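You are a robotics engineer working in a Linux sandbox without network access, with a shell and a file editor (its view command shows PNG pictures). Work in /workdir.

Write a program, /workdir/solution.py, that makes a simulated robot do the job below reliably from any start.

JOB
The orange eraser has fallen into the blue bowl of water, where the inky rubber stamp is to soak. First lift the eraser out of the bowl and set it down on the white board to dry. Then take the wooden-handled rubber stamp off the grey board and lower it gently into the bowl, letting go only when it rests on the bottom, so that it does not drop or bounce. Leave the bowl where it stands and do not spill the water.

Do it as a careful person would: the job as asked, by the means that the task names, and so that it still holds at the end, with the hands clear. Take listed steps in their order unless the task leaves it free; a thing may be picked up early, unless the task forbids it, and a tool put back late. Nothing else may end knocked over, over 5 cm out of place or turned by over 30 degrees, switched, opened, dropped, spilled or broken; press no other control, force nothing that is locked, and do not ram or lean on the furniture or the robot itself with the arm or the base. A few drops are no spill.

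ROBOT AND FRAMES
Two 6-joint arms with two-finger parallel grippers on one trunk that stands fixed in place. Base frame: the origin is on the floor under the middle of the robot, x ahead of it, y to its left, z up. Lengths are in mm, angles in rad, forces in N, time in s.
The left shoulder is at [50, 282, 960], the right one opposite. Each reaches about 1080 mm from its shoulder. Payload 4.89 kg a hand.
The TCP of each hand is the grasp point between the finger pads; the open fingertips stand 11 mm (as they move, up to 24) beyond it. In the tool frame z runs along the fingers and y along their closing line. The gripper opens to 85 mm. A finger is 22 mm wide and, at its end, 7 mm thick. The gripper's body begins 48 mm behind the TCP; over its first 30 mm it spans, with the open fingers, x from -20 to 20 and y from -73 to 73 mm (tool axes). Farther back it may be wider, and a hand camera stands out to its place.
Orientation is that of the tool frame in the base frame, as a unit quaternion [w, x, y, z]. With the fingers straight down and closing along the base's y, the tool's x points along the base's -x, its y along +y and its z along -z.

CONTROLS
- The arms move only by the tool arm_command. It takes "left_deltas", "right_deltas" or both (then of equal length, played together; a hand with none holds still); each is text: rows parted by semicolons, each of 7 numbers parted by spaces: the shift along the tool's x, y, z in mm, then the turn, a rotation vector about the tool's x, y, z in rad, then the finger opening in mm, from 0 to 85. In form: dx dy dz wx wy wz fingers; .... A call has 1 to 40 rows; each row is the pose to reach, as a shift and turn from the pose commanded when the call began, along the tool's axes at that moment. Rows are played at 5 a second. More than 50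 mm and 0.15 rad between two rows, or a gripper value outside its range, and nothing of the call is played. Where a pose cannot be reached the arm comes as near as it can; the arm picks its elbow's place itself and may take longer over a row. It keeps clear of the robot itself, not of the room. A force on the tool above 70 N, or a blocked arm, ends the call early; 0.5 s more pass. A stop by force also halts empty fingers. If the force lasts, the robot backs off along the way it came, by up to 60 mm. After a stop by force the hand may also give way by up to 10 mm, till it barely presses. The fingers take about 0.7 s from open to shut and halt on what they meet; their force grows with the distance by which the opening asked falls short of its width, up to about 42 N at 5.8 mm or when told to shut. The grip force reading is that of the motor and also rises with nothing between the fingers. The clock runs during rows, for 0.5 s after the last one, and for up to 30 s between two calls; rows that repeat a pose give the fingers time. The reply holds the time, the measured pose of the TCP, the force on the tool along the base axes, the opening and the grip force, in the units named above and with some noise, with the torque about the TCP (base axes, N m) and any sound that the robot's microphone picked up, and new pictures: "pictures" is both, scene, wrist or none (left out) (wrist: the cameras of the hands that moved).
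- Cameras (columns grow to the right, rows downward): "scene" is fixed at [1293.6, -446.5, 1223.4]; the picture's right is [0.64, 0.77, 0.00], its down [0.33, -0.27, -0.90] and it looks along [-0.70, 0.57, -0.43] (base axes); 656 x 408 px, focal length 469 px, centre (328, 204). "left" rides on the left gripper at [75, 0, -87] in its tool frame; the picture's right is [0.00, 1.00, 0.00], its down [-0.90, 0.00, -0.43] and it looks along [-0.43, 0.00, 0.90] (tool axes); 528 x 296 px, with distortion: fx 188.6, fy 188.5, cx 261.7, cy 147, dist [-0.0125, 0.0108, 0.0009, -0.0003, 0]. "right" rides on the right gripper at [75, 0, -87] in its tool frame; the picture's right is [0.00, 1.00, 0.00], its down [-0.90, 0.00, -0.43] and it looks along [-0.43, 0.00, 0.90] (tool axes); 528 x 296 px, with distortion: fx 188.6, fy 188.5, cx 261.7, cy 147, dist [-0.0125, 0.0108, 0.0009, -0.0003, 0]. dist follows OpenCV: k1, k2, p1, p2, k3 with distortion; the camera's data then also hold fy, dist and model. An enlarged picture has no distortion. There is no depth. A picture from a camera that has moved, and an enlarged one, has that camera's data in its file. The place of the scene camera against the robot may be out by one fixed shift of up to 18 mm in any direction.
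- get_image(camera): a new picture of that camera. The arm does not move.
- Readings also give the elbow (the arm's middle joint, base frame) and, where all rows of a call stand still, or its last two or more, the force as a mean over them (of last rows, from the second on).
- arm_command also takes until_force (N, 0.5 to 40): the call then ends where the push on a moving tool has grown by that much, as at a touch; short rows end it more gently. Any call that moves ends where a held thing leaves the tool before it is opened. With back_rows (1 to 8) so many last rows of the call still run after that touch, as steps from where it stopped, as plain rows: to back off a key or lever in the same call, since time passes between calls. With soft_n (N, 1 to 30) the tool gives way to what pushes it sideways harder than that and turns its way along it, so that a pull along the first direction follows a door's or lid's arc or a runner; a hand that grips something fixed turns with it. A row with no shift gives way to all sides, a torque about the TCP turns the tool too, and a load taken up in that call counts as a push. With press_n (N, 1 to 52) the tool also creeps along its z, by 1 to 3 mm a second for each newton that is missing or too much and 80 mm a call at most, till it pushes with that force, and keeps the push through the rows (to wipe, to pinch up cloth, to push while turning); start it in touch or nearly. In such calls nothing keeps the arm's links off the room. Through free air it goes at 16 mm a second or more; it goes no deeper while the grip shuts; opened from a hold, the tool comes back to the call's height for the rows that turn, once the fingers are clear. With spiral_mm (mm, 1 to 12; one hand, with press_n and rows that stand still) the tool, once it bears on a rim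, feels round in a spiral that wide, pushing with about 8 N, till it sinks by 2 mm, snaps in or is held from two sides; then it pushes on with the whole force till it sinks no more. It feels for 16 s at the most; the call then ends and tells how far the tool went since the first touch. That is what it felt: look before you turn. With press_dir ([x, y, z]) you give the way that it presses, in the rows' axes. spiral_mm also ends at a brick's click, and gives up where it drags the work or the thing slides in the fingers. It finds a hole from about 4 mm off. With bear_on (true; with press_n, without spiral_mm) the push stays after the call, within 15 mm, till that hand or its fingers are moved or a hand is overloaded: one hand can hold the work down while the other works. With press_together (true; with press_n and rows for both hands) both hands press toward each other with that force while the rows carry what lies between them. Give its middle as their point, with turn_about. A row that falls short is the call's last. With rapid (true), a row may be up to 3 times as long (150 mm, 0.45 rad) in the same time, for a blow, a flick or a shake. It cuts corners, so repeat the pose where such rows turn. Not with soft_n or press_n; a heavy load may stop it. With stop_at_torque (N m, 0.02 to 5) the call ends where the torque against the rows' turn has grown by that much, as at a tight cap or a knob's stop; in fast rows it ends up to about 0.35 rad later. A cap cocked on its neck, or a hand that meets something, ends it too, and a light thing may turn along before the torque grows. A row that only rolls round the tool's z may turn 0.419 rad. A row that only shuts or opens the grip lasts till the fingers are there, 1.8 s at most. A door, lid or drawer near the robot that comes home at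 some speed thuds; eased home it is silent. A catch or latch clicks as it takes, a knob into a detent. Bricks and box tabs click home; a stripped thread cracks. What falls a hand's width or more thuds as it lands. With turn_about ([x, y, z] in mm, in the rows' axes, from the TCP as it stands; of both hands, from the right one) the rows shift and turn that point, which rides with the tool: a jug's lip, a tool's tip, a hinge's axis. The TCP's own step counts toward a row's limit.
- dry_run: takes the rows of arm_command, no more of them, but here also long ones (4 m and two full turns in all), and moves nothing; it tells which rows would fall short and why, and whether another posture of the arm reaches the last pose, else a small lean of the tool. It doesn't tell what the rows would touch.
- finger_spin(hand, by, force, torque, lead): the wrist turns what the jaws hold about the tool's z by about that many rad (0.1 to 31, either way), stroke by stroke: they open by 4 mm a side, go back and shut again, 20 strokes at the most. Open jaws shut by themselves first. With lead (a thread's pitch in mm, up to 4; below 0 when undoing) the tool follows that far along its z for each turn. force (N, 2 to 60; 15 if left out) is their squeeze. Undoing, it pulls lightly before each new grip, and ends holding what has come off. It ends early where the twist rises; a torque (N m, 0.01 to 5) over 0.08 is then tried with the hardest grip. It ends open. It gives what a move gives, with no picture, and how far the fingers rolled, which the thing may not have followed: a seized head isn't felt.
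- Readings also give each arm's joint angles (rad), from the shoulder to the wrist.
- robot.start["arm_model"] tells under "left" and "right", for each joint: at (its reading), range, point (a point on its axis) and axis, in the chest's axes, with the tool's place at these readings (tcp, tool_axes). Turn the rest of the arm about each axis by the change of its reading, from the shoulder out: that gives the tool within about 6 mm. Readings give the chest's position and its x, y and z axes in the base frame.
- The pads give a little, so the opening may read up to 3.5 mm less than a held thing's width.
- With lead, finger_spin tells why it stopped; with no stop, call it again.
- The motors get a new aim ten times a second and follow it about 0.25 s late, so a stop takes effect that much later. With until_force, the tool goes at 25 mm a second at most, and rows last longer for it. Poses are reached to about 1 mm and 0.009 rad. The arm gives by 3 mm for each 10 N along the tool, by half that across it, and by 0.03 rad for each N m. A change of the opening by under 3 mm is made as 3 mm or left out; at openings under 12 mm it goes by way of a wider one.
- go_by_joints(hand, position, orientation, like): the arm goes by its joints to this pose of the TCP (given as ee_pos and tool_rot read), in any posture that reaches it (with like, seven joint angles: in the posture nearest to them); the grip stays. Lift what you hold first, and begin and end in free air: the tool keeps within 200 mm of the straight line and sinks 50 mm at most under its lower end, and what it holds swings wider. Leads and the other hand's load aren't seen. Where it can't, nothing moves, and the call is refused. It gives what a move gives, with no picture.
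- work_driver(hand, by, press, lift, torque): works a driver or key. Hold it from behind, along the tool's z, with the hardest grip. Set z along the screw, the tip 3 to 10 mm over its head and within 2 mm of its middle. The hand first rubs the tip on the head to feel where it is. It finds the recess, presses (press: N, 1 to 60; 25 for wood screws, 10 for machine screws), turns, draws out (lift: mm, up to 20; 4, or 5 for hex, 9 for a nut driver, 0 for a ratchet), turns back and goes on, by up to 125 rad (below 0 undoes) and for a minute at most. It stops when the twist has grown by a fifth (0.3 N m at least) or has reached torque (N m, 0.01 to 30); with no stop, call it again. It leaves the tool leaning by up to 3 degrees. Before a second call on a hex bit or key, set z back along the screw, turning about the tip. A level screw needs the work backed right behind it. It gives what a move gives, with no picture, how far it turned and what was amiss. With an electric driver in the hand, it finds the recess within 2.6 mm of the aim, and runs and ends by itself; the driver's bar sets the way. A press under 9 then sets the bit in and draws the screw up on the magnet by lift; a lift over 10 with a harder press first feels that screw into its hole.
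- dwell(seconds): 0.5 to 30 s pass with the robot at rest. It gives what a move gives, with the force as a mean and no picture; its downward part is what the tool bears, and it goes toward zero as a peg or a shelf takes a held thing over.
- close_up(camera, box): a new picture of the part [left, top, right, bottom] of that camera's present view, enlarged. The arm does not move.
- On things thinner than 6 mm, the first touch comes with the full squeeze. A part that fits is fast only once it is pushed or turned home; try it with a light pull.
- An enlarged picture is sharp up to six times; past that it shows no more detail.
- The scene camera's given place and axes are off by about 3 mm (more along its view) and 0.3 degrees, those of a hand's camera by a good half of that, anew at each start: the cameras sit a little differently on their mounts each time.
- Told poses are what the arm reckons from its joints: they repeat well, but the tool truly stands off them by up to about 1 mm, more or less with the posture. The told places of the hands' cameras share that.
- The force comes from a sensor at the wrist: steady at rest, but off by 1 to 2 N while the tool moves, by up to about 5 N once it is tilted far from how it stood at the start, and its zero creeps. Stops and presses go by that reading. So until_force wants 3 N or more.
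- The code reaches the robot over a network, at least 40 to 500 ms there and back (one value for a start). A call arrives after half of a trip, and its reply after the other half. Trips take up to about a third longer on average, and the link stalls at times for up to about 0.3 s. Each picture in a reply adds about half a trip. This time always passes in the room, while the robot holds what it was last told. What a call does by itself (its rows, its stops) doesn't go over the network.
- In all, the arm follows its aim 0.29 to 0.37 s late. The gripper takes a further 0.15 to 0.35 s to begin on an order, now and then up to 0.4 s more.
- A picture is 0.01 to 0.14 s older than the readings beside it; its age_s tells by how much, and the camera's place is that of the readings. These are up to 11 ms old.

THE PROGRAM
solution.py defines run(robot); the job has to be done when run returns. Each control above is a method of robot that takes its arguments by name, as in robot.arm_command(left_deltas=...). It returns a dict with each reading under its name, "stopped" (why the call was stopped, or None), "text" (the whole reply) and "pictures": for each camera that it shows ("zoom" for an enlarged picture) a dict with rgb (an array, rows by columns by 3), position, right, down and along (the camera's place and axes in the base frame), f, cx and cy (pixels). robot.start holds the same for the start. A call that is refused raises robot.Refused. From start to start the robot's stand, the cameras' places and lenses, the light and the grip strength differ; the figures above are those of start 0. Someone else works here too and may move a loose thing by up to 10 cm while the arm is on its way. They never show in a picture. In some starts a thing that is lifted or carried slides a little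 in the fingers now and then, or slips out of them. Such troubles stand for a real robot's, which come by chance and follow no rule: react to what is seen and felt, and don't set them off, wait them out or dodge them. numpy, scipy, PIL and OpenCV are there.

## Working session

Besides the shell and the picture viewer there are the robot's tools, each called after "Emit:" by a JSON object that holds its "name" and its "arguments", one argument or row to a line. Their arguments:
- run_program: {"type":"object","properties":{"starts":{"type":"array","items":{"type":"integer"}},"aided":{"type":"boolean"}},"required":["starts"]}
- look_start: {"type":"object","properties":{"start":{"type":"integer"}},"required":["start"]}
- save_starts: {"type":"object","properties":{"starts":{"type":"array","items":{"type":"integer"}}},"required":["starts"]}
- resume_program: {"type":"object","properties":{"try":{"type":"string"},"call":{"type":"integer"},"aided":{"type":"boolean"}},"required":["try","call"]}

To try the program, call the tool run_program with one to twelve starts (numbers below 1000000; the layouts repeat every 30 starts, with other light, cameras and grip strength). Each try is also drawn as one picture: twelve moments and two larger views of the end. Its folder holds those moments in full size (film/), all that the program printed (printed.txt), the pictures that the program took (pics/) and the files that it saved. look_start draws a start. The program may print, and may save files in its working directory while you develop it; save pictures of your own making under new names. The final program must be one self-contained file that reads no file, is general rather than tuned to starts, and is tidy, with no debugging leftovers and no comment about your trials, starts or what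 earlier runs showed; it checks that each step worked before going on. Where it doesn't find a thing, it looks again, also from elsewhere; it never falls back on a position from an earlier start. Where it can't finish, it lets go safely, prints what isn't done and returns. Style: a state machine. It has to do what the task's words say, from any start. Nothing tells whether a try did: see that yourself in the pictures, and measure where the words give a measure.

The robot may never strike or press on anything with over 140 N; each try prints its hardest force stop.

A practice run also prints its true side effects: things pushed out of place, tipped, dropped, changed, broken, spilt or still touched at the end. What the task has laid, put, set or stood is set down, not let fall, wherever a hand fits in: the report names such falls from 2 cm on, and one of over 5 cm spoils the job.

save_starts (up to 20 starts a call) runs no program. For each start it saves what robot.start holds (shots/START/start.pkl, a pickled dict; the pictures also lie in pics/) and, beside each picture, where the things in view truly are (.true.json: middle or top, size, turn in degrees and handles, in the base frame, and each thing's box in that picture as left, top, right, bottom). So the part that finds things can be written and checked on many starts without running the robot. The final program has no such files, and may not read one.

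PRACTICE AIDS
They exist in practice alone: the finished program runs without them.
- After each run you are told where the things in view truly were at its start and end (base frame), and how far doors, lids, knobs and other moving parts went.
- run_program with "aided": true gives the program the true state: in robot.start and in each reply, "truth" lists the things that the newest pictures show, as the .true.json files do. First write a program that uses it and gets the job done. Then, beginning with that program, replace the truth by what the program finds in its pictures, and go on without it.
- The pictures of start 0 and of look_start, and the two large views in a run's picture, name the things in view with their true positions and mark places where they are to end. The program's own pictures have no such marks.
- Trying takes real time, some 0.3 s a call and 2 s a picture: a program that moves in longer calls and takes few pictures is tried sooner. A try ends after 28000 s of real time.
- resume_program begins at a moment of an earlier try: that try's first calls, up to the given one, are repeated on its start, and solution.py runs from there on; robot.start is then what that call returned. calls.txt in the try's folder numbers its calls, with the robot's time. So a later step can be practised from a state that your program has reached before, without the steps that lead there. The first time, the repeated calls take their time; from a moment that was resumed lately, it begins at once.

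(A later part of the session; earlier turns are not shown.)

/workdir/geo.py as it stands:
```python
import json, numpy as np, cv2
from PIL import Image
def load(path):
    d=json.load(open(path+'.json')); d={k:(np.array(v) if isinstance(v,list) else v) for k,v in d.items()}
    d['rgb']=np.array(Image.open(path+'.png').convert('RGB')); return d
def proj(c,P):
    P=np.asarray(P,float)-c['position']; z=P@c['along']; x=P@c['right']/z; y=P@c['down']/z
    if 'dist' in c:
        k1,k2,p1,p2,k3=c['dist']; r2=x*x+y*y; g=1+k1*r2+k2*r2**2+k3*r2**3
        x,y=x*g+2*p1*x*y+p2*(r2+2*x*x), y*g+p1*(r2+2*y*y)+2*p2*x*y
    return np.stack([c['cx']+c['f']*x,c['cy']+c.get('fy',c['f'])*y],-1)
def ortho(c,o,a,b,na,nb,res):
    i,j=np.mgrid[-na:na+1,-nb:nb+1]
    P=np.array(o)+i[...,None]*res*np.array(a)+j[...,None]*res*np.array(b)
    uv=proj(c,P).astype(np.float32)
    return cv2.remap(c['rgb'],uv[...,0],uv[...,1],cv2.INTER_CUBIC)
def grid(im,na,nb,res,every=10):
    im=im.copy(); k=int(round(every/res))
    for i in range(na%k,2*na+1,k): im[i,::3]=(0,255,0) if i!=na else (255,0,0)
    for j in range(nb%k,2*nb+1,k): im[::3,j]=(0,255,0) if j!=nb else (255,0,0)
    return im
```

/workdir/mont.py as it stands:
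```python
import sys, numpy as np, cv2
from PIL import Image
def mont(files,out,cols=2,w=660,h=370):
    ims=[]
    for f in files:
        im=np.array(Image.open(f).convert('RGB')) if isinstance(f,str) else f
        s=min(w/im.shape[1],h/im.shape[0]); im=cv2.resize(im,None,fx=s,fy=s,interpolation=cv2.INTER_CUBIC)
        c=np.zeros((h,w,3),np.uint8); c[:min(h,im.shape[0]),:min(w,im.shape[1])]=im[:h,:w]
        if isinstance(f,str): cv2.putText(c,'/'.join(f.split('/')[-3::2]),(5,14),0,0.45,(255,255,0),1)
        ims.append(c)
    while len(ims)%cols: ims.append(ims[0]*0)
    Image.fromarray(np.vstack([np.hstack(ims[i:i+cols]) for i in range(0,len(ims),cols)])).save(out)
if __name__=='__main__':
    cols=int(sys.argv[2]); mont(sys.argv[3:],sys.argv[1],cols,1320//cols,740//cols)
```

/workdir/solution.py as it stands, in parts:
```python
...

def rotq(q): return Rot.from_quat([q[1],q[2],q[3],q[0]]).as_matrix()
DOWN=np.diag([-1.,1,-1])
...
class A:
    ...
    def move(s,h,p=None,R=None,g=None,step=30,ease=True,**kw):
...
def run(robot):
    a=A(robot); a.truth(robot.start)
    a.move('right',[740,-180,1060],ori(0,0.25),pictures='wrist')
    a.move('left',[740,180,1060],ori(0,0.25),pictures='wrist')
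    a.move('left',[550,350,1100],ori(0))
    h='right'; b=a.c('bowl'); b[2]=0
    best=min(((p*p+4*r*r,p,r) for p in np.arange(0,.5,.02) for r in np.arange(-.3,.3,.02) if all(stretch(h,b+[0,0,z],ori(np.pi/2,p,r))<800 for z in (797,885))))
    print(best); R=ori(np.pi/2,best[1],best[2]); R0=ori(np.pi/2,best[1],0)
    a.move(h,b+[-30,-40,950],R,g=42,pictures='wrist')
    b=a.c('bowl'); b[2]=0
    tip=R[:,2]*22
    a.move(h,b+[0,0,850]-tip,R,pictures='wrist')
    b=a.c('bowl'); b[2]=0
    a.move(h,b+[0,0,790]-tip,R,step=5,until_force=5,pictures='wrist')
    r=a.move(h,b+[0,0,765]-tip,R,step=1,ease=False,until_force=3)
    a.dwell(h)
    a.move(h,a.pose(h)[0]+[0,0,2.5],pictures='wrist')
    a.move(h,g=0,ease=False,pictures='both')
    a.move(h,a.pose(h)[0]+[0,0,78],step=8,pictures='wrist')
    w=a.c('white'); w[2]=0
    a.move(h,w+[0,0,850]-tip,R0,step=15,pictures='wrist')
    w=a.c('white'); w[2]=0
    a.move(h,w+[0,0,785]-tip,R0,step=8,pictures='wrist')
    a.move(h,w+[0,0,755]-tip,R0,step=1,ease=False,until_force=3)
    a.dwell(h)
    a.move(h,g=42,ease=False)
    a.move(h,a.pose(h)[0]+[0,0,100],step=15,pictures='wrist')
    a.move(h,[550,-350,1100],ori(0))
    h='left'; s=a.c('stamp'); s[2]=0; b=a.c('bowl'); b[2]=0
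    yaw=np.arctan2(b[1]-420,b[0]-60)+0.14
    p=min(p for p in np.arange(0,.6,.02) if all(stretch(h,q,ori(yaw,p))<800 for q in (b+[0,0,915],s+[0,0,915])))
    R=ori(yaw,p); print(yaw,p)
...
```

```bash
cd /workdir; cut -c1-330 runs/003_start2/printed.txt | head -42; ls runs/003_start2/pics/*.png
```

```text
   TRUE {'name': 'rubber stamp', 'centre': [895.0, 220.0, 801.0], 'size': [62.0, 32.0, 78.0], 'yaw': -90.0, 'tilt': 0, 'foot_top_z': [762.0, 840.0], 'handles': [[895.0, 220.0, 823.0]]}
   TRUE {'name': 'bowl of water', 'centre': [895.0, 0.0, 794.0], 'size': [150.0, 148.0, 68.0], 'yaw': -90.0, 'tilt': 0, 'foot_top_z': [760.0, 828.0]}
2.3 right [ 740 -180 1060] -> [740.5, -179.4, 1060.1] [-0.8, -0.4, 0.7] 85.1 0.0 None 635 {}
   TRUE {'name': 'white mount board', 'centre': [895.0, -200.0, 761.0], 'size': [125.0, 85.0, 2.0], 'yaw': -90.0, 'tilt': 0, 'foot_top_z': [760.0, 762.0]}
4.9 left [ 740  180 1060] -> [739.6, 179.9, 1059.6] [0.3, 0.1, 0.2] 85.1 0.0 None 635 {}
   TRUE {'name': 'grey mount board', 'centre': [895.0, 220.0, 761.0], 'size': [150.0, 105.0, 2.0], 'yaw': -90.0, 'tilt': 0, 'foot_top_z': [760.0, 762.0]}
7.7 left [ 550  350 1100] -> [549.3, 350.3, 1100.6] [0.5, -0.4, -0.8] 85.1 0.1 None 536 {}
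(np.float64(0.07239999999999985), np.float64(0.18), np.float64(-0.09999999999999981))
12.2 right [865. -40. 950.] -> [864.7, -39.7, 949.6] [-0.6, -1.3, 0.2] 41.6 0.0 None 771 {}
14.0 right [892.8  -3.9 871.5] -> [892.9, -3.2, 872.7] [0.0, -0.7, 0.1] 41.6 0.1 None 793 {}
17.8 right [892.8  -3.9 811.5] -> [893.1, -4.7, 811.7] [-0.5, -1.1, 0.1] 41.6 0.0 None 785 {}
22.7 right [892.8  -3.9 786.5] -> [892.8, -4.3, 794.5] [0.0, -0.3, 1.0] 41.6 0.0 stopped in row 21 (right hand): the force on the tool changed by as much as was asked; the commanded pose now lies on the row's line, as far along as the tool got 783 {'stopped in row 21 (right hand)': "the force on the tool changed by as much as wa
dwell [892.9, -4.3, 794.5] [-0.3, -0.6, 0.4] 41.6 ['left_contact_force', 'left_mean force', 'left_gripper_force', 'right_contact_force', 'right_mean force', 'right_gripper_force']
24.9 right [892.9  -4.3 797. ] -> [892.8, -4.3, 796.9] [-0.3, -0.8, -0.1] 41.6 0.1 None 783 {}
27.1 right [892.8  -4.3 796.9] -> [892.8, -4.3, 796.8] [-0.3, -0.7, -0.1] 22.4 26.8 None 783 {}
30.1 right [892.8  -4.3 874.8] -> [892.6, -4.3, 874.8] [-0.3, -0.8, -0.8] 22.4 26.7 None 793 {}
   TRUE {'name': 'eraser', 'centre': [895.0, 0.0, 852.0], 'size': [62.0, 22.0, 12.0], 'yaw': -90.0, 'tilt': 0, 'foot_top_z': [846.0, 858.0]}
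33.9 right [ 892.8 -203.9  871.5] -> [891.9, -204.3, 872.0] [-0.2, 0.1, -0.4] 22.4 26.3 None 755 {}
   TRUE {'name': 'eraser', 'centre': [892.0, -200.0, 849.0], 'size': [62.0, 22.0, 12.0], 'yaw': -90.0, 'tilt': 5, 'foot_top_z': [842.0, 856.0]}
36.6 right [ 892.8 -203.9  806.5] -> [893.0, -203.9, 805.8] [-0.6, -0.5, -0.1] 22.4 26.9 None 745 {}
   TRUE {'name': 'eraser', 'centre': [892.0, -200.0, 783.0], 'size': [62.0, 22.0, 12.0], 'yaw': -89.0, 'tilt': 6, 'foot_top_z': [776.0, 790.0]}
41.0 right [ 892.8 -203.9  776.5] -> [892.9, -203.8, 791.5] [-0.6, -0.2, 0.6] 22.4 26.9 stopped in row 19 (right hand): the force on the tool changed by as much as was asked; the commanded pose now lies on the row's line, as far along as the tool got 742 {'stopped in row 19 (right hand)': "the force on the tool changed by as muc
   TRUE {'name': 'eraser', 'centre': [892.0, -200.0, 769.0], 'size': [62.0, 22.0, 12.0], 'yaw': -89.0, 'tilt': 5, 'foot_top_z': [762.0, 775.0]}
dwell [892.9, -203.8, 791.5] [-0.5, -0.2, 0.2] 22.4 ['left_contact_force', 'left_mean force', 'left_gripper_force', 'right_contact_force', 'right_mean force', 'right_gripper_force']
43.9 right [ 892.9 -203.8  791.5] -> [892.9, -203.8, 791.5] [-0.6, -0.2, -0.1] 42.2 0.1 None 743 {}
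   TRUE {'name': 'eraser', 'centre': [893.0, -200.0, 768.0], 'size': [62.0, 22.0, 12.0], 'yaw': -90.0, 'tilt': 0, 'foot_top_z': [762.0, 774.0]}
46.2 right [ 892.9 -203.8  891.5] -> [892.3, -203.2, 891.4] [-0.5, -0.6, -0.8] 42.2 0.1 None 759 {}
50.7 right [ 550 -350 1100] -> [550.6, -349.5, 1100.0] [0.0, 0.3, -0.1] 42.2 0.1 None 536 {}
-0.3260399489343846 0.2
54.3 left [865. 220. 960.] -> [865.0, 219.7, 959.9] [0.2, -0.1, 0.4] 70.4 0.2 None 706 {}
56.0 left [895. 220. 875.] -> [895.2, 218.9, 874.7] [0.3, -0.9, 0.3] 70.4 0.0 None 714 {}
59.2 left [895. 220. 826.] -> [894.9, 219.9, 826.1] [-0.2, -0.4, 0.5] 70.4 0.1 None 706 {}
60.8 left [894.9 219.9 826.1] -> [894.7, 220.7, 826.2] [0.7, -0.1, 0.1] 31.4 27.1 None 705 {}
   TRUE {'name': 'rubber stamp', 'centre': [895.0, 221.0, 801.0], 'size': [62.0, 32.0, 78.0], 'yaw': -90.0, 'tilt': 0, 'foot_top_z': [762.0, 840.0], 'handles': [[895.0, 221.0, 823.0]]}
63.5 left [894.7 220.7 911.2] -> [894.9, 220.1, 911.2] [0.7, 0.3, -0.4] 31.4 26.6 None 721 {}
   TRUE {'name': 'rubber stamp', 'centre': [895.0, 221.0, 886.0], 'size': [62.0, 32.0, 78.0], 'yaw': -90.0, 'tilt': 0, 'foot_top_z': [847.0, 925.0], 'handles': [[895.0, 221.0, 908.0]]}
67.5 left [895.   0. 911.] -> [894.3, -0.1, 910.5] [0.9, 0.8, 0.0] 31.4 27.0 None 797 {}
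   TRUE {'name': 'rubber stamp', 'centre': [895.0, 1.0, 885.0], 'size': [62.0, 32.0, 78.0], 'yaw': -90.0, 'tilt': 0, 'foot_top_z': [846.0, 924.0], 'handles': [[895.0, 1.0, 907.0]]}
71.3 left [895.   0. 855.] -> [895.1, 0.0, 855.4] [0.4, -0.2, 0.2] 31.4 27.5 None 787 {}
   TRUE {'name': 'rubber stamp', 'centre': [896.0, 1.0, 830.0], 'size': [62.0, 32.0, 78.0], 'yaw': -90.0, 'tilt': 0, 'foot_top_z': [791.0, 869.0], 'handles': [[896.0, 1.0, 852.0]]}
77.3 left [895.   0. 825.] -> [894.9, -0.2, 832.8] [0.8, -0.7, 0.7] 31.4 27.3 stopped in row 27 (left hand): the force on the tool changed by as much as was asked; the commanded pose now lies on the row's line, as far along as the tool got 783 {'stopped in row 27 (left hand)': "the force on the tool changed by as much as was ask
   TRUE {'name': 'rubber stamp', 'centre': [895.0, 1.0, 807.0], 'size': [62.0, 32.0, 78.0], 'yaw': -90.0, 'tilt': 0, 'foot_top_z': [768.0, 846.0], 'handles': [[895.0, 0.0, 829.0]]}
runs/003_start2/pics/000_left.png
runs/003_start2/pics/000_right.png
runs/003_start2/pics/000_scene.png
runs/003_start2/pics/001_right.png
runs/003_start2/pics/002_left.png
runs/003_start2/pics/005_right.png
runs/003_start2/pics/006_right.png
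runs/003_start2/pics/008_right.png
runs/003_start2/pics/012_right.png
runs/003_start2/pics/013_right.png
runs/003_start2/pics/013_scene.png
runs/003_start2/pics/014_right.png
runs/003_start2/pics/015_right.png
runs/003_start2/pics/017_right.png
runs/003_start2/pics/022_right.png
runs/003_start2/pics/025_left.png
runs/003_start2/pics/027_left.png
runs/003_start2/pics/028_left.png
runs/003_start2/pics/031_left.png
runs/003_start2/pics/032_left.png
runs/003_start2/pics/034_zoom.png
runs/003_start2/pics/035_left.png
runs/003_start2/pics/039_left.png
runs/003_start2/pics/040_left.png
runs/003_start2/pics/041_left.png
```

View /workdir/runs/003_start2/film.png

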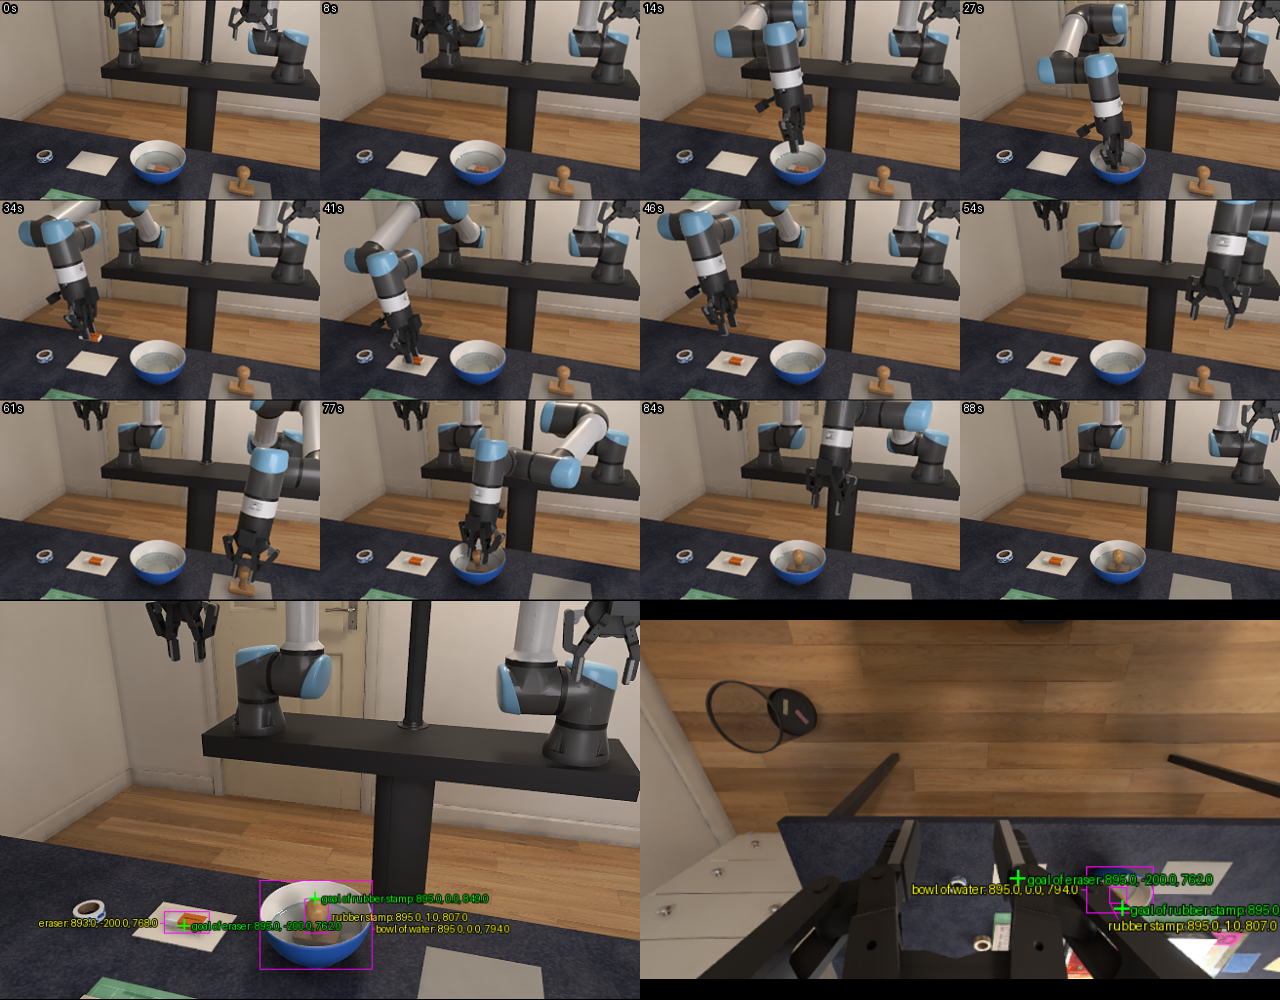

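```bash
cd /workdir; python3 - <<'E'
s=open('solution.py').read()
s=s.replace("def rotq(q)","LOG=[]\ndef print(*a):\n    LOG.append(' '.join(str(x) for x in a)); open('log.txt','w').write('\\n'.join(LOG))\ndef rotq(q)",1)
s=s.replace("a.move(h,w+[0,0,850]-tip,R0","a.move(h,w+[0,0,850]-tip,R").replace("785]-tip,R0","785]-tip,R").replace("755]-tip,R0","755]-tip,R")
s=s.replace("pictures='both'","pictures='wrist'")
s=s.replace("    h='right'; b=","    LOG.append('go')\n    h='right'; b=")
s=s.replace("    a=A(robot); a.truth","    LOG.clear(); a=A(robot); a.truth")
open('solution.py','w').write(s)
E
```

```text
(no output)
```

Emit:
{"name": "run_program", "arguments": {
  "starts": [0,1,3,4,5,6,7,8],
  "aided": true
}}

```text
start 0: the program ran to its end; ended at 88 s after 32 calls; force stops 0; side effects: none; picture: runs/004_start0/film.png
truly, at the start (base frame, mm): white mount board top [845.0, -150.0, 762.0], turned -90.0 degrees; rubber stamp middle [845.0, 270.0, 801.0], turned -90.0 degrees; bowl of water middle [845.0, 50.0, 794.0], turned -90.0 degrees; grey mount board middle [845.0, 270.0, 761.0], turned -90.0 degrees
truly, at the end (base frame, mm): eraser middle [845.0, -150.0, 768.0], turned -90.0 degrees; white mount board top [845.0, -150.0, 762.0], turned -90.0 degrees; rubber stamp middle [844.0, 50.0, 807.0], turned -90.0 degrees; bowl of water middle [845.0, 50.0, 794.0], turned -90.0 degrees
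truly, parts that move: tuck flap of the marker box turns from 0 (shut) to 90 (open) degrees: 94 at the start, 94 to 94 on the way, 94 at the end; quilt page of the glue book turns from 0 (shut) to 180 (open) degrees: -0 at the start, -0 to -0 on the way, -0 at the end; second page of the glue book turns from 0 (shut) to 180 (open) degrees: -0 at the start, -0 to -0 on the way, -0 at the end; lid of the marker box turns from 0 (shut) to 180 (open) degrees: 74 at the start, 74 to 74 on the way, 74 at the end; third page of the glue book turns from 0 (shut) to 180 (open) degrees: -0 at the start, -0 to -0 on the way, -0 at the end

start 1: the program ran to its end; ended at 103 s after 32 calls; force stops 0; side effects: none; picture: runs/004_start1/film.png
truly, at the start (base frame, mm): white mount board top [795.0, -250.0, 762.0], turned -90.0 degrees; rubber stamp middle [795.0, 170.0, 801.0], turned -90.0 degrees; bowl of water middle [795.0, -50.0, 794.0], turned -90.0 degrees; white mount board middle [795.0, -250.0, 761.0], turned -90.0 degrees; grey mount board middle [795.0, 170.0, 761.0], turned -90.0 degrees
truly, at the end (base frame, mm): eraser middle [795.0, -251.0, 768.0], turned -90.0 degrees; white mount board top [795.0, -250.0, 762.0], turned -90.0 degrees; rubber stamp middle [795.0, -51.0, 807.0], turned -90.0 degrees; bowl of water middle [795.0, -50.0, 794.0], turned -90.0 degrees; blue paper tape middle [815.0, -400.0, 767.0], turned -90.0 degrees; white mount board middle [795.0, -250.0, 761.0], turned -90.0 degrees
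truly, parts that move: tuck flap of the marker box turns from 0 (shut) to 90 (open) degrees: 94 at the start, 94 to 94 on the way, 94 at the end; quilt page of the glue book turns from 0 (shut) to 180 (open) degrees: -0 at the start, -0 to -0 on the way, -0 at the end; second page of the glue book turns from 0 (shut) to 180 (open) degrees: -0 at the start, -0 to -0 on the way, -0 at the end; lid of the marker box turns from 0 (shut) to 180 (open) degrees: 74 at the start, 74 to 74 on the way, 74 at the end; third page of the glue book turns from 0 (shut) to 180 (open) degrees: -0 at the start, -0 to -0 on the way, -0 at the end

start 3: the program ran to its end; ended at 99 s after 32 calls; force stops 0; side effects: none; picture: runs/004_start3/film.png
truly, at the start (base frame, mm): white mount board top [845.0, -200.0, 762.0], turned -90.0 degrees; rubber stamp middle [845.0, 220.0, 801.0], turned -90.0 degrees; bowl of water middle [845.0, 0.0, 794.0], turned -90.0 degrees
truly, at the end (base frame, mm): eraser middle [844.0, -200.0, 768.0], turned -90.0 degrees; white mount board top [845.0, -200.0, 762.0], turned -90.0 degrees; rubber stamp middle [845.0, -1.0, 807.0], turned -90.0 degrees; bowl of water middle [845.0, 0.0, 794.0], turned -90.0 degrees
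truly, parts that move: tuck flap of the marker box turns from 0 (shut) to 90 (open) degrees: 94 at the start, 94 to 94 on the way, 94 at the end; quilt page of the glue book turns from 0 (shut) to 180 (open) degrees: -0 at the start, -0 to -0 on the way, -0 at the end; second page of the glue book turns from 0 (shut) to 180 (open) degrees: -0 at the start, -0 to -0 on the way, -0 at the end; lid of the marker box turns from 0 (shut) to 180 (open) degrees: 74 at the start, 74 to 74 on the way, 74 at the end; third page of the glue book turns from 0 (shut) to 180 (open) degrees: -0 at the start, -0 to -0 on the way, -0 at the end; front half of the glue book turns from 180 (shut) to 0 (open) degrees: -0 at the start, -0 to -0 on the way, -0 at the end

start 4: the program ran to its end; ended at 100 s after 32 calls; force stops 0; side effects: none; picture: runs/004_start4/film.png
truly, at the start (base frame, mm): white mount board top [845.0, -250.0, 762.0], turned -90.0 degrees; rubber stamp middle [845.0, 170.0, 801.0], turned -90.0 degrees; bowl of water middle [845.0, -50.0, 794.0], turned -90.0 degrees; white mount board middle [845.0, -250.0, 761.0], turned -90.0 degrees; grey mount board middle [845.0, 170.0, 761.0], turned -90.0 degrees; blue paper tape middle [865.0, -400.0, 767.0], turned -90.0 degrees
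truly, at the end (base frame, mm): eraser middle [845.0, -250.0, 768.0], turned -90.0 degrees; white mount board top [845.0, -250.0, 762.0], turned -90.0 degrees; rubber stamp middle [845.0, -50.0, 807.0], turned -90.0 degrees; bowl of water middle [845.0, -50.0, 794.0], turned -90.0 degrees
truly, parts that move: tuck flap of the marker box turns from 0 (shut) to 90 (open) degrees: 94 at the start, 94 to 94 on the way, 94 at the end; quilt page of the glue book turns from 0 (shut) to 180 (open) degrees: -0 at the start, -0 to -0 on the way, -0 at the end; second page of the glue book turns from 0 (shut) to 180 (open) degrees: -0 at the start, -0 to -0 on the way, -0 at the end; lid of the marker box turns from 0 (shut) to 180 (open) degrees: 74 at the start, 74 to 74 on the way, 74 at the end; third page of the glue book turns from 0 (shut) to 180 (open) degrees: -0 at the start, -0 to -0 on the way, -0 at the end

start 5: the program ran to its end; ended at 96 s after 32 calls; force stops 0; side effects: none; picture: runs/004_start5/film.png
truly, at the start (base frame, mm): white mount board top [845.0, -150.0, 762.0], turned -90.0 degrees; rubber stamp middle [845.0, 270.0, 801.0], turned -90.0 degrees; bowl of water middle [845.0, 50.0, 794.0], turned -90.0 degrees; grey mount board middle [845.0, 270.0, 761.0], turned -90.0 degrees
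truly, at the end (base frame, mm): eraser middle [845.0, -150.0, 768.0], turned -90.0 degrees; white mount board top [845.0, -150.0, 762.0], turned -90.0 degrees; rubber stamp middle [845.0, 50.0, 807.0], turned -90.0 degrees; bowl of water middle [845.0, 50.0, 794.0], turned -90.0 degrees
truly, parts that move: tuck flap of the marker box turns from 0 (shut) to 90 (open) degrees: 94 at the start, 94 to 94 on the way, 94 at the end; quilt page of the glue book turns from 0 (shut) to 180 (open) degrees: -0 at the start, -0 to -0 on the way, -0 at the end; second page of the glue book turns from 0 (shut) to 180 (open) degrees: -0 at the start, -0 to -0 on the way, -0 at the end; lid of the marker box turns from 0 (shut) to 180 (open) degrees: 74 at the start, 74 to 74 on the way, 74 at the end; third page of the glue book turns from 0 (shut) to 180 (open) degrees: -0 at the start, -0 to -0 on the way, -0 at the end

start 6: the program ran to its end; ended at 89 s after 32 calls; force stops 0; side effects: none; picture: runs/004_start6/film.png
truly, at the start (base frame, mm): white mount board top [795.0, -250.0, 762.0], turned -90.0 degrees; rubber stamp middle [795.0, 170.0, 801.0], turned -90.0 degrees; bowl of water middle [795.0, -50.0, 794.0], turned -90.0 degrees; white mount board middle [795.0, -250.0, 761.0], turned -90.0 degrees; grey mount board middle [795.0, 170.0, 761.0], turned -90.0 degrees
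truly, at the end (base frame, mm): eraser middle [795.0, -250.0, 768.0], turned -90.0 degrees; white mount board top [795.0, -250.0, 762.0], turned -90.0 degrees; rubber stamp middle [794.0, -51.0, 807.0], turned -90.0 degrees; bowl of water middle [795.0, -50.0, 794.0], turned -90.0 degrees; blue paper tape middle [815.0, -400.0, 767.0], turned -90.0 degrees; white mount board middle [795.0, -250.0, 761.0], turned -90.0 degrees
truly, parts that move: tuck flap of the marker box turns from 0 (shut) to 90 (open) degrees: 94 at the start, 94 to 94 on the way, 94 at the end; quilt page of the glue book turns from 0 (shut) to 180 (open) degrees: -0 at the start, -0 to -0 on the way, -0 at the end; second page of the glue book turns from 0 (shut) to 180 (open) degrees: -0 at the start, -0 to -0 on the way, -0 at the end; lid of the marker box turns from 0 (shut) to 180 (open) degrees: 74 at the start, 74 to 74 on the way, 74 at the end; third page of the glue book turns from 0 (shut) to 180 (open) degrees: -0 at the start, -0 to -0 on the way, -0 at the end; front half of the glue book turns from 180 (shut) to 0 (open) degrees: -0 at the start, -0 to -0 on the way, -0 at the end

start 7: the program ran to its end; ended at 88 s after 32 calls; force stops 0; side effects: none; picture: runs/004_start7/film.png
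truly, at the start (base frame, mm): white mount board top [895.0, -200.0, 762.0], turned -90.0 degrees; rubber stamp middle [895.0, 220.0, 801.0], turned -90.0 degrees; bowl of water middle [895.0, 0.0, 794.0], turned -90.0 degrees
truly, at the end (base frame, mm): eraser middle [895.0, -200.0, 768.0], turned -90.0 degrees; white mount board top [895.0, -200.0, 762.0], turned -90.0 degrees; rubber stamp middle [895.0, -1.0, 807.0], turned -90.0 degrees; bowl of water middle [895.0, 0.0, 794.0], turned -90.0 degrees
truly, parts that move: tuck flap of the marker box turns from 0 (shut) to 90 (open) degrees: 94 at the start, 94 to 94 on the way, 94 at the end; quilt page of the glue book turns from 0 (shut) to 180 (open) degrees: -0 at the start, -0 to -0 on the way, -0 at the end; second page of the glue book turns from 0 (shut) to 180 (open) degrees: -0 at the start, -0 to -0 on the way, -0 at the end; lid of the marker box turns from 0 (shut) to 180 (open) degrees: 74 at the start, 74 to 74 on the way, 74 at the end; third page of the glue book turns from 0 (shut) to 180 (open) degrees: -0 at the start, -0 to -0 on the way, -0 at the end

start 8: the program ran to its end; ended at 90 s after 32 calls; force stops 0; side effects: none; picture: runs/004_start8/film.png
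truly, at the start (base frame, mm): white mount board top [845.0, -200.0, 762.0], turned -90.0 degrees; rubber stamp middle [845.0, 220.0, 801.0], turned -90.0 degrees; bowl of water middle [845.0, 0.0, 794.0], turned -90.0 degrees
truly, at the end (base frame, mm): eraser middle [845.0, -200.0, 768.0], turned -90.0 degrees; white mount board top [845.0, -200.0, 762.0], turned -90.0 degrees; rubber stamp middle [845.0, 0.0, 807.0], turned -90.0 degrees; bowl of water middle [845.0, 0.0, 794.0], turned -90.0 degrees
truly, parts that move: tuck flap of the marker box turns from 0 (shut) to 90 (open) degrees: 94 at the start, 94 to 94 on the way, 94 at the end; quilt page of the glue book turns from 0 (shut) to 180 (open) degrees: -0 at the start, -0 to -0 on the way, -0 at the end; second page of the glue book turns from 0 (shut) to 180 (open) degrees: -0 at the start, -0 to -0 on the way, -0 at the end; lid of the marker box turns from 0 (shut) to 180 (open) degrees: 74 at the start, 74 to 74 on the way, 74 at the end; third page of the glue book turns from 0 (shut) to 180 (open) degrees: -0 at the start, -0 to -0 on the way, -0 at the end; front half of the glue book turns from 180 (shut) to 0 (open) degrees: -0 at the start, -0 to -0 on the way, -0 at the end
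```

```bash
cd /workdir; for d in runs/004_*; do echo $d; grep -h "stopped in" $d/log.txt | cut -c1-110; grep TRUE $d/log.txt | grep -v "'tilt': 0" | cut -c1-150; done; python3 mont.py /tmp/a.png 3 runs/004_start{0,1,3,4,5,6}/pics/001_right.png runs/004_start{7,8}/pics/002_left.png runs/003_start2/pics/002_left.png;  python3 mont.py /tmp/b.png 3 runs/004_start7/pics/0{05,06,08,12,13,14,15,17,21,22,24,25,26,27,28,30,31,32,33,34,35,38,39,40,41}*.png 2>/dev/null; ls runs/004_start7/pics/*.png | xargs -n1 basename | tr '\n' ' '
```

```text
runs/004_start0
23.3 right [843.7  48.2 786.9] -> [844.3, 48.4, 792.8] [0.2, 0.5, 0.9] 42.5 0.1 stopped in row 24 (right hand)
41.8 right [ 843.7 -151.8  776.9] -> [843.8, -151.5, 789.0] [-0.1, 0.2, 0.6] 22.4 41.9 stopped in row 22 (righ
77.9 left [845.  50. 825.] -> [845.1, 50.1, 832.0] [0.0, 0.7, 0.8] 31.2 41.0 stopped in row 27 (left hand): th
   TRUE {'name': 'eraser', 'centre': [845.0, -150.0, 786.0], 'size': [62.0, 22.0, 12.0], 'yaw': -90.0, 'tilt': 1, 'foot_top_z': [780.0, 792.0]}
runs/004_start1
26.8 right [795. -50. 787.] -> [794.9, -49.7, 790.4] [0.1, 0.4, 0.8] 41.9 0.0 stopped in row 26 (right hand): 
48.5 right [ 795. -250.  777.] -> [795.1, -250.2, 786.5] [0.4, -0.6, 0.2] 22.1 30.7 stopped in row 24 (right h
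90.5 left [795. -50. 825.] -> [794.9, -50.6, 832.1] [0.6, 1.1, 1.1] 30.7 30.8 stopped in row 27 (left hand): t
   TRUE {'name': 'rubber stamp', 'centre': [796.0, -50.0, 886.0], 'size': [62.0, 32.0, 78.0], 'yaw': -90.0, 'tilt': 1, 'foot_top_z': [847.0, 926.0], '
runs/004_start3
26.0 right [845.  -0. 787.] -> [844.8, 0.0, 789.9] [0.5, 0.3, 1.2] 42.4 0.0 stopped in row 25 (right hand): th
47.0 right [ 845. -200.  777.] -> [845.2, -200.3, 786.0] [0.4, 0.3, 1.1] 21.9 43.1 stopped in row 26 (right ha
86.7 left [845.   0. 825.] -> [845.2, -0.4, 832.5] [0.0, 0.2, 0.3] 31.3 42.9 stopped in row 27 (left hand): th
   TRUE {'name': 'rubber stamp', 'centre': [846.0, -1.0, 830.0], 'size': [62.0, 32.0, 78.0], 'yaw': -90.0, 'tilt': 1, 'foot_top_z': [790.0, 869.0], 'h
runs/004_start4
25.9 right [845. -50. 787.] -> [845.1, -50.0, 790.5] [-0.2, -0.3, 0.8] 42.4 0.0 stopped in row 26 (right hand)
47.4 right [ 845. -250.  777.] -> [845.2, -250.4, 786.6] [0.7, 0.0, 0.6] 22.0 44.6 stopped in row 25 (right ha
87.2 left [845. -50. 825.] -> [845.5, -50.0, 831.9] [1.0, -0.2, 0.9] 30.8 44.7 stopped in row 26 (left hand): 
runs/004_start5
25.0 right [843.7  48.2 786.9] -> [843.4, 48.0, 792.0] [0.4, 0.0, 1.3] 42.3 0.1 stopped in row 24 (right hand)
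45.4 right [ 843.7 -151.8  776.9] -> [843.6, -151.5, 788.0] [0.4, -0.1, 1.3] 22.5 42.0 stopped in row 23 (righ
84.3 left [845.  50. 825.] -> [844.8, 50.0, 832.6] [-0.3, -0.3, 1.0] 31.2 42.1 stopped in row 26 (left hand): 
   TRUE {'name': 'rubber stamp', 'centre': [844.0, 50.0, 884.0], 'size': [62.0, 32.0, 78.0], 'yaw': -90.0, 'tilt': 1, 'foot_top_z': [845.0, 924.0], 'h
runs/004_start6
23.5 right [795. -50. 787.] -> [795.4, -50.6, 790.3] [0.0, -0.2, 1.1] 42.4 0.3 stopped in row 25 (right hand):
42.4 right [ 795. -250.  777.] -> [794.7, -250.4, 786.5] [-0.1, 0.1, 1.3] 22.1 40.3 stopped in row 24 (right h
79.0 left [795. -50. 825.] -> [795.2, -50.0, 832.9] [-0.1, 0.6, 1.4] 30.7 35.8 stopped in row 26 (left hand): 
runs/004_start7
22.1 right [892.8  -3.9 786.5] -> [892.7, -3.9, 795.0] [0.8, 0.0, 1.6] 41.9 0.0 stopped in row 20 (right hand)
40.6 right [ 892.8 -203.9  776.5] -> [892.7, -203.8, 790.7] [0.2, -0.2, 1.3] 22.4 27.0 stopped in row 19 (righ
77.2 left [895.   0. 825.] -> [895.0, -0.0, 832.1] [-0.7, 0.3, 0.9] 31.4 26.7 stopped in row 28 (left hand): t
   TRUE {'name': 'rubber stamp', 'centre': [896.0, -1.0, 807.0], 'size': [62.0, 32.0, 78.0], 'yaw': -90.0, 'tilt': 1, 'foot_top_z': [768.0, 847.0], 'h
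runs/004_start8
24.5 right [845.  -0. 787.] -> [845.0, 0.0, 790.0] [0.0, -0.5, 0.8] 42.4 0.0 stopped in row 26 (right hand): t
43.4 right [ 845. -200.  777.] -> [845.2, -199.3, 785.8] [0.0, -0.5, 1.1] 22.1 27.9 stopped in row 26 (right h
79.5 left [845.   0. 825.] -> [845.2, 0.1, 831.9] [0.3, 0.8, 0.0] 31.2 27.6 stopped in row 27 (left hand): the
   TRUE {'name': 'eraser', 'centre': [846.0, -200.0, 789.0], 'size': [62.0, 22.0, 12.0], 'yaw': -90.0, 'tilt': 1, 'foot_top_z': [783.0, 795.0]}
000_left.png 000_right.png 000_scene.png 001_right.png 002_left.png 005_right.png 006_right.png 008_right.png 012_right.png 013_right.png 014_right.png 016_right.png 017_right.png 023_right.png 026_left.png 027_left.png 029_left.png 032_left.png 033_left.png 035_zoom.png 036_left.png 040_left.png 041_left.png 042_left.png 
```

View /tmp/a.png

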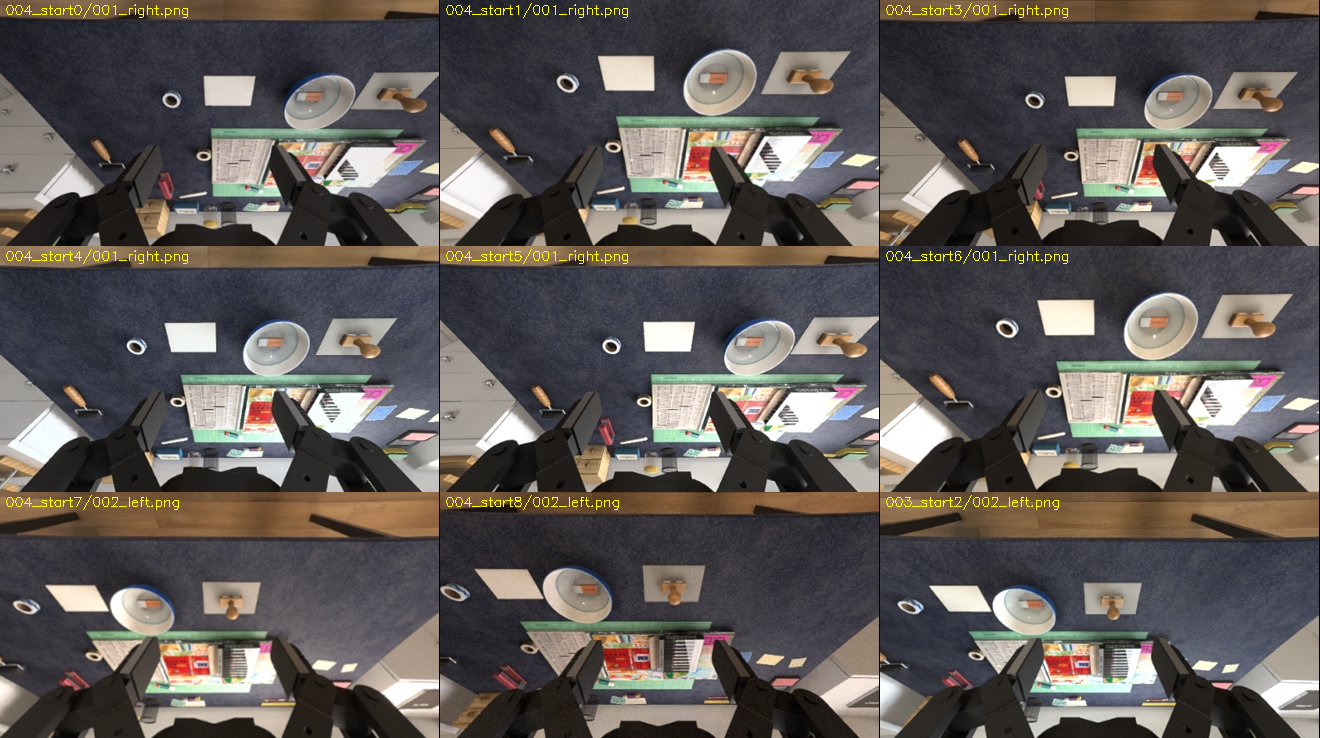

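```bash
cd /workdir; python3 mont.py /tmp/b.png 3 runs/004_start7/pics/0{05,06,12,14,16,23,26,27,29,32,33,35,36,41,42}*.png
```

```text
(no output)
```

View /tmp/b.png

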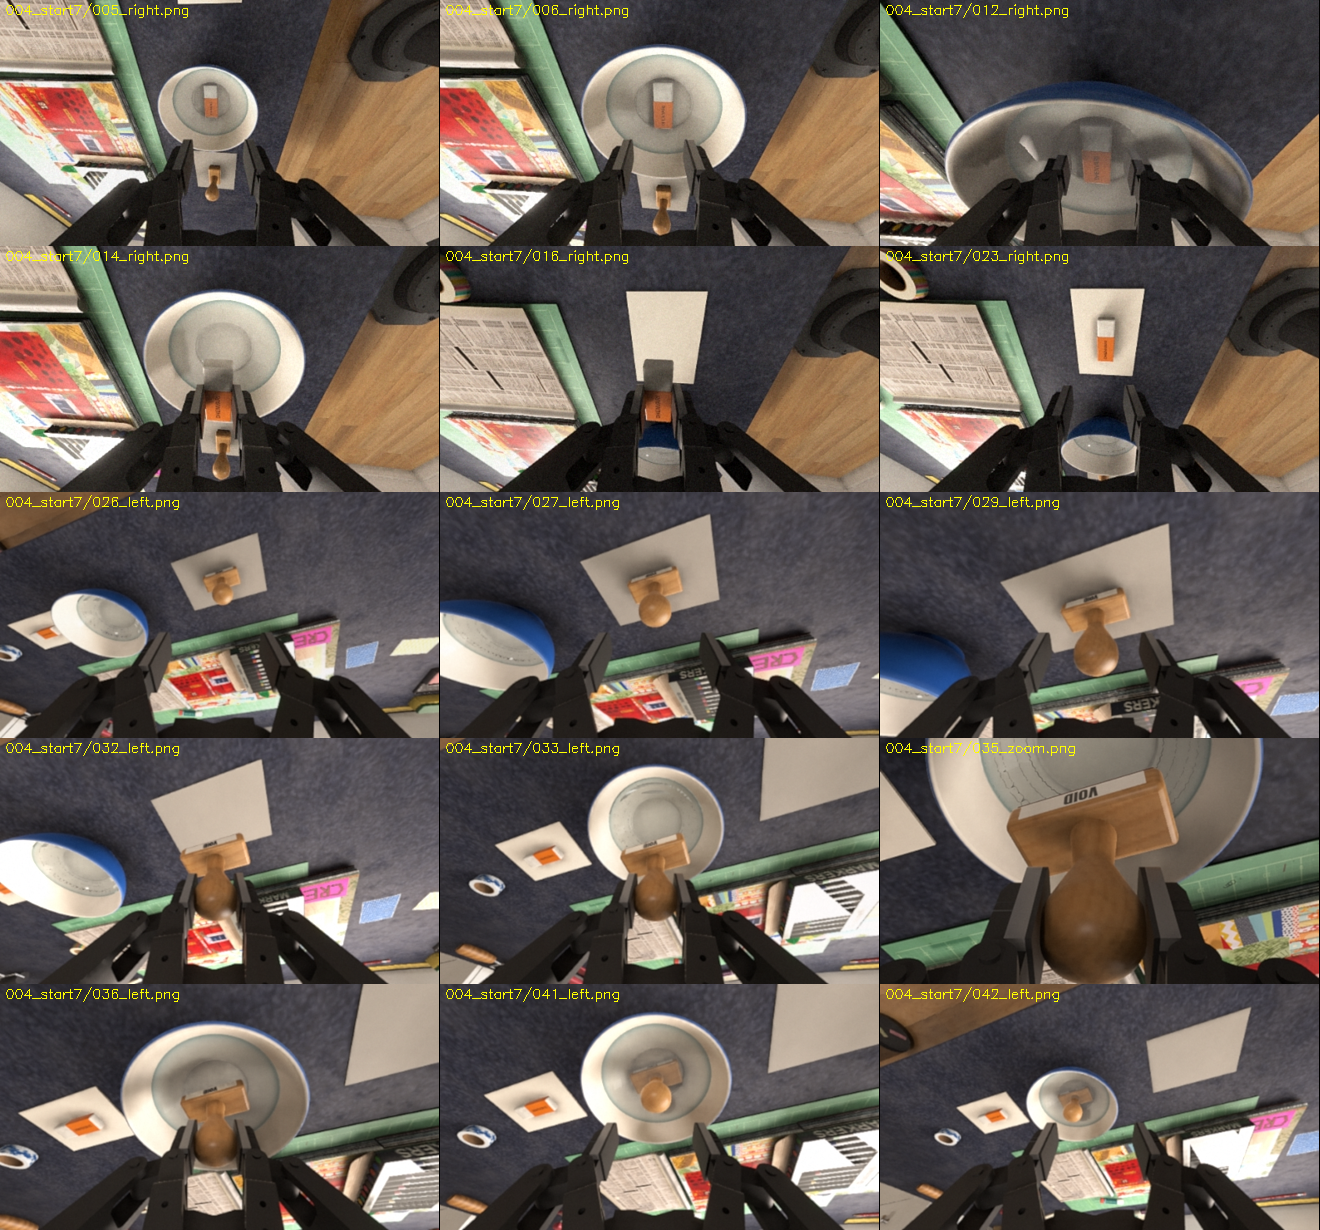

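```bash
cd /workdir; python3 - <<'E'
from geo import *
import glob
B={0:(845,50),1:(795,-50),2:(895,0),3:(845,0),4:(845,-50)}
def at(c,p):
    u,v=proj(c,p); u=int(round(u)); v=int(round(v))
    if not(1<=u<527 and 1<=v<295): return '      -      '
    return '%3d %3d %3d |'%tuple(c['rgb'][v-1:v+2,u-1:u+2].reshape(-1,3).mean(0))
print('cloth | white | grey | wall | water floor | sleeve | knob | block')
for s in (1,3,4,7,8):
    d=f'runs/004_start{s}'; x,y=B[s%5]
    fs=sorted(glob.glob(d+'/pics/*.png'))
    for i in (3,6,7,15,-2):
        c=load(fs[i][:-4]); fin=i==-2
        k=[x,y,838] if fin else [x,y+220,830]
        print(s,fs[i][-13:-4],at(c,[x-100,y-80 if i<10 else y+140,760]),at(c,[x+30,y-200,762]),at(c,[x,y+280,762]),at(c,[x,y-68,820] if i>3 else [x,y+68,820]),at(c,[x+24,y,768]),at(c,[x-7,y+10-200*fin,780-6*fin]),at(c,k),at(c,[x-5,y+22,787] if fin else [x-5,y+242,781]))
E
```

```text
cloth | white | grey | wall | water floor | sleeve | knob | block
1 001_right  47  46  51 | 240 229 213 | 172 162 151 | 153 138 119 | 131 114 101 | 160 104  77 | 147 103  64 | 176 151 126 |
1 007_right  36  34  37 |       -        24  22  19 | 219 212 201 | 114 106  95 | 147  85  53 |       -        24  22  19 |
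1 008_right  41  39  42 |       -             -       199 186 172 |  72  68  63 | 102  69  54 |       -             -      
1 /029_left  63  63  75 | 249 252 254 | 196 189 179 | 248 252 254 |  34  82 164 |  32  71 144 | 196 145  90 | 206 152  96 |
1 /043_left  54  54  61 | 248 245 234 |       -       179 163 140 | 215 161 101 | 237 128  42 | 201 150  93 | 154 123  94 |
3 001_right  43  42  48 | 239 225 207 | 161 150 138 | 150 137 119 | 144 130 118 | 176 117  88 | 150 106  68 | 167 129  93 |
3 007_right  43  42  46 |       -        28  25  22 | 237 226 212 | 128 121 109 | 163  94  58 |       -        28  25  22 |
3 008_right  45  44  48 |       -             -       199 184 168 |  73  68  63 | 112  72  55 |       -             -      
3 /029_left  60  62  71 | 254 254 254 | 194 188 173 | 253 254 254 |  82 126 192 |  72 111 174 | 190 140  83 | 214 163 102 |
3 /043_left  46  47  53 | 245 240 220 |       -       157 146 124 | 191 143  84 | 231 123  38 | 181 134  79 | 143 118  87 |
4 001_right  47  50  63 | 241 245 243 | 177 175 167 | 160 154 147 | 145 140 137 | 187 133 106 | 182 142  99 | 190 155 115 |
4 007_right  44  46  56 |       -        31  30  29 | 234 242 241 | 132 136 134 | 167 105  70 |       -        31  30  29 |
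4 008_right  43  44  54 |       -             -       202 200 193 |  73  72  71 | 109  76  62 |       -             -      
4 /029_left  62  63  76 | 252 251 247 | 198 189 178 | 250 248 244 |  33  76 148 |  27  64 127 | 186 137  85 | 208 153  97 |
4 /043_left  49  51  61 | 243 235 223 |       -       168 153 139 | 186 136  84 | 231 122  41 | 192 142  90 | 151 122  94 |
7 001_right  49  49  54 | 250 245 225 | 199 183 163 | 168 152 133 | 212 197 181 | 172 126 102 | 177 128  82 | 212 161 115 |
7 006_right  50  48  52 |       -        99  63  34 | 253 253 247 | 143 135 121 | 191 114  72 | 149 105  64 | 113  75  41 |
7 008_right  55  55  58 |       -        41  36  32 | 118 113 112 | 106  99  92 | 136  92  72 |       -        41  37  33 |
7 /027_left  53  51  60 | 254 247 233 | 188 171 154 | 254 244 230 |  33  72 137 |  28  62 116 | 181 129  80 | 198 142  88 |
7 /041_left  47  45  51 | 254 242 218 |       -       162 139 114 | 179 125  73 | 229 113  36 | 198 141  85 | 146 111  82 |
8 001_right  43  44  51 | 215 214 201 | 130 131 126 | 134 128 111 | 124 117 107 | 147 100  77 | 144 109  71 | 130 115  97 |
8 007_right  44  45  49 |       -        28  26  24 | 211 212 204 | 122 120 110 | 147  91  60 |       -        25  25  23 |
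8 008_right  51  51  56 |       -             -       179 176 168 |  71  72  69 | 110  76  61 |       -             -      
8 /028_left  60  56  62 | 251 233 219 | 175 158 144 | 252 234 220 |  42  73 135 |  44  70 123 | 187 129  76 | 198 139  86 |
8 /042_left  50  47  51 | 234 212 189 |       -       164 141 115 | 191 133  78 | 226 111  37 | 185 127  74 | 147 108  79 |
```

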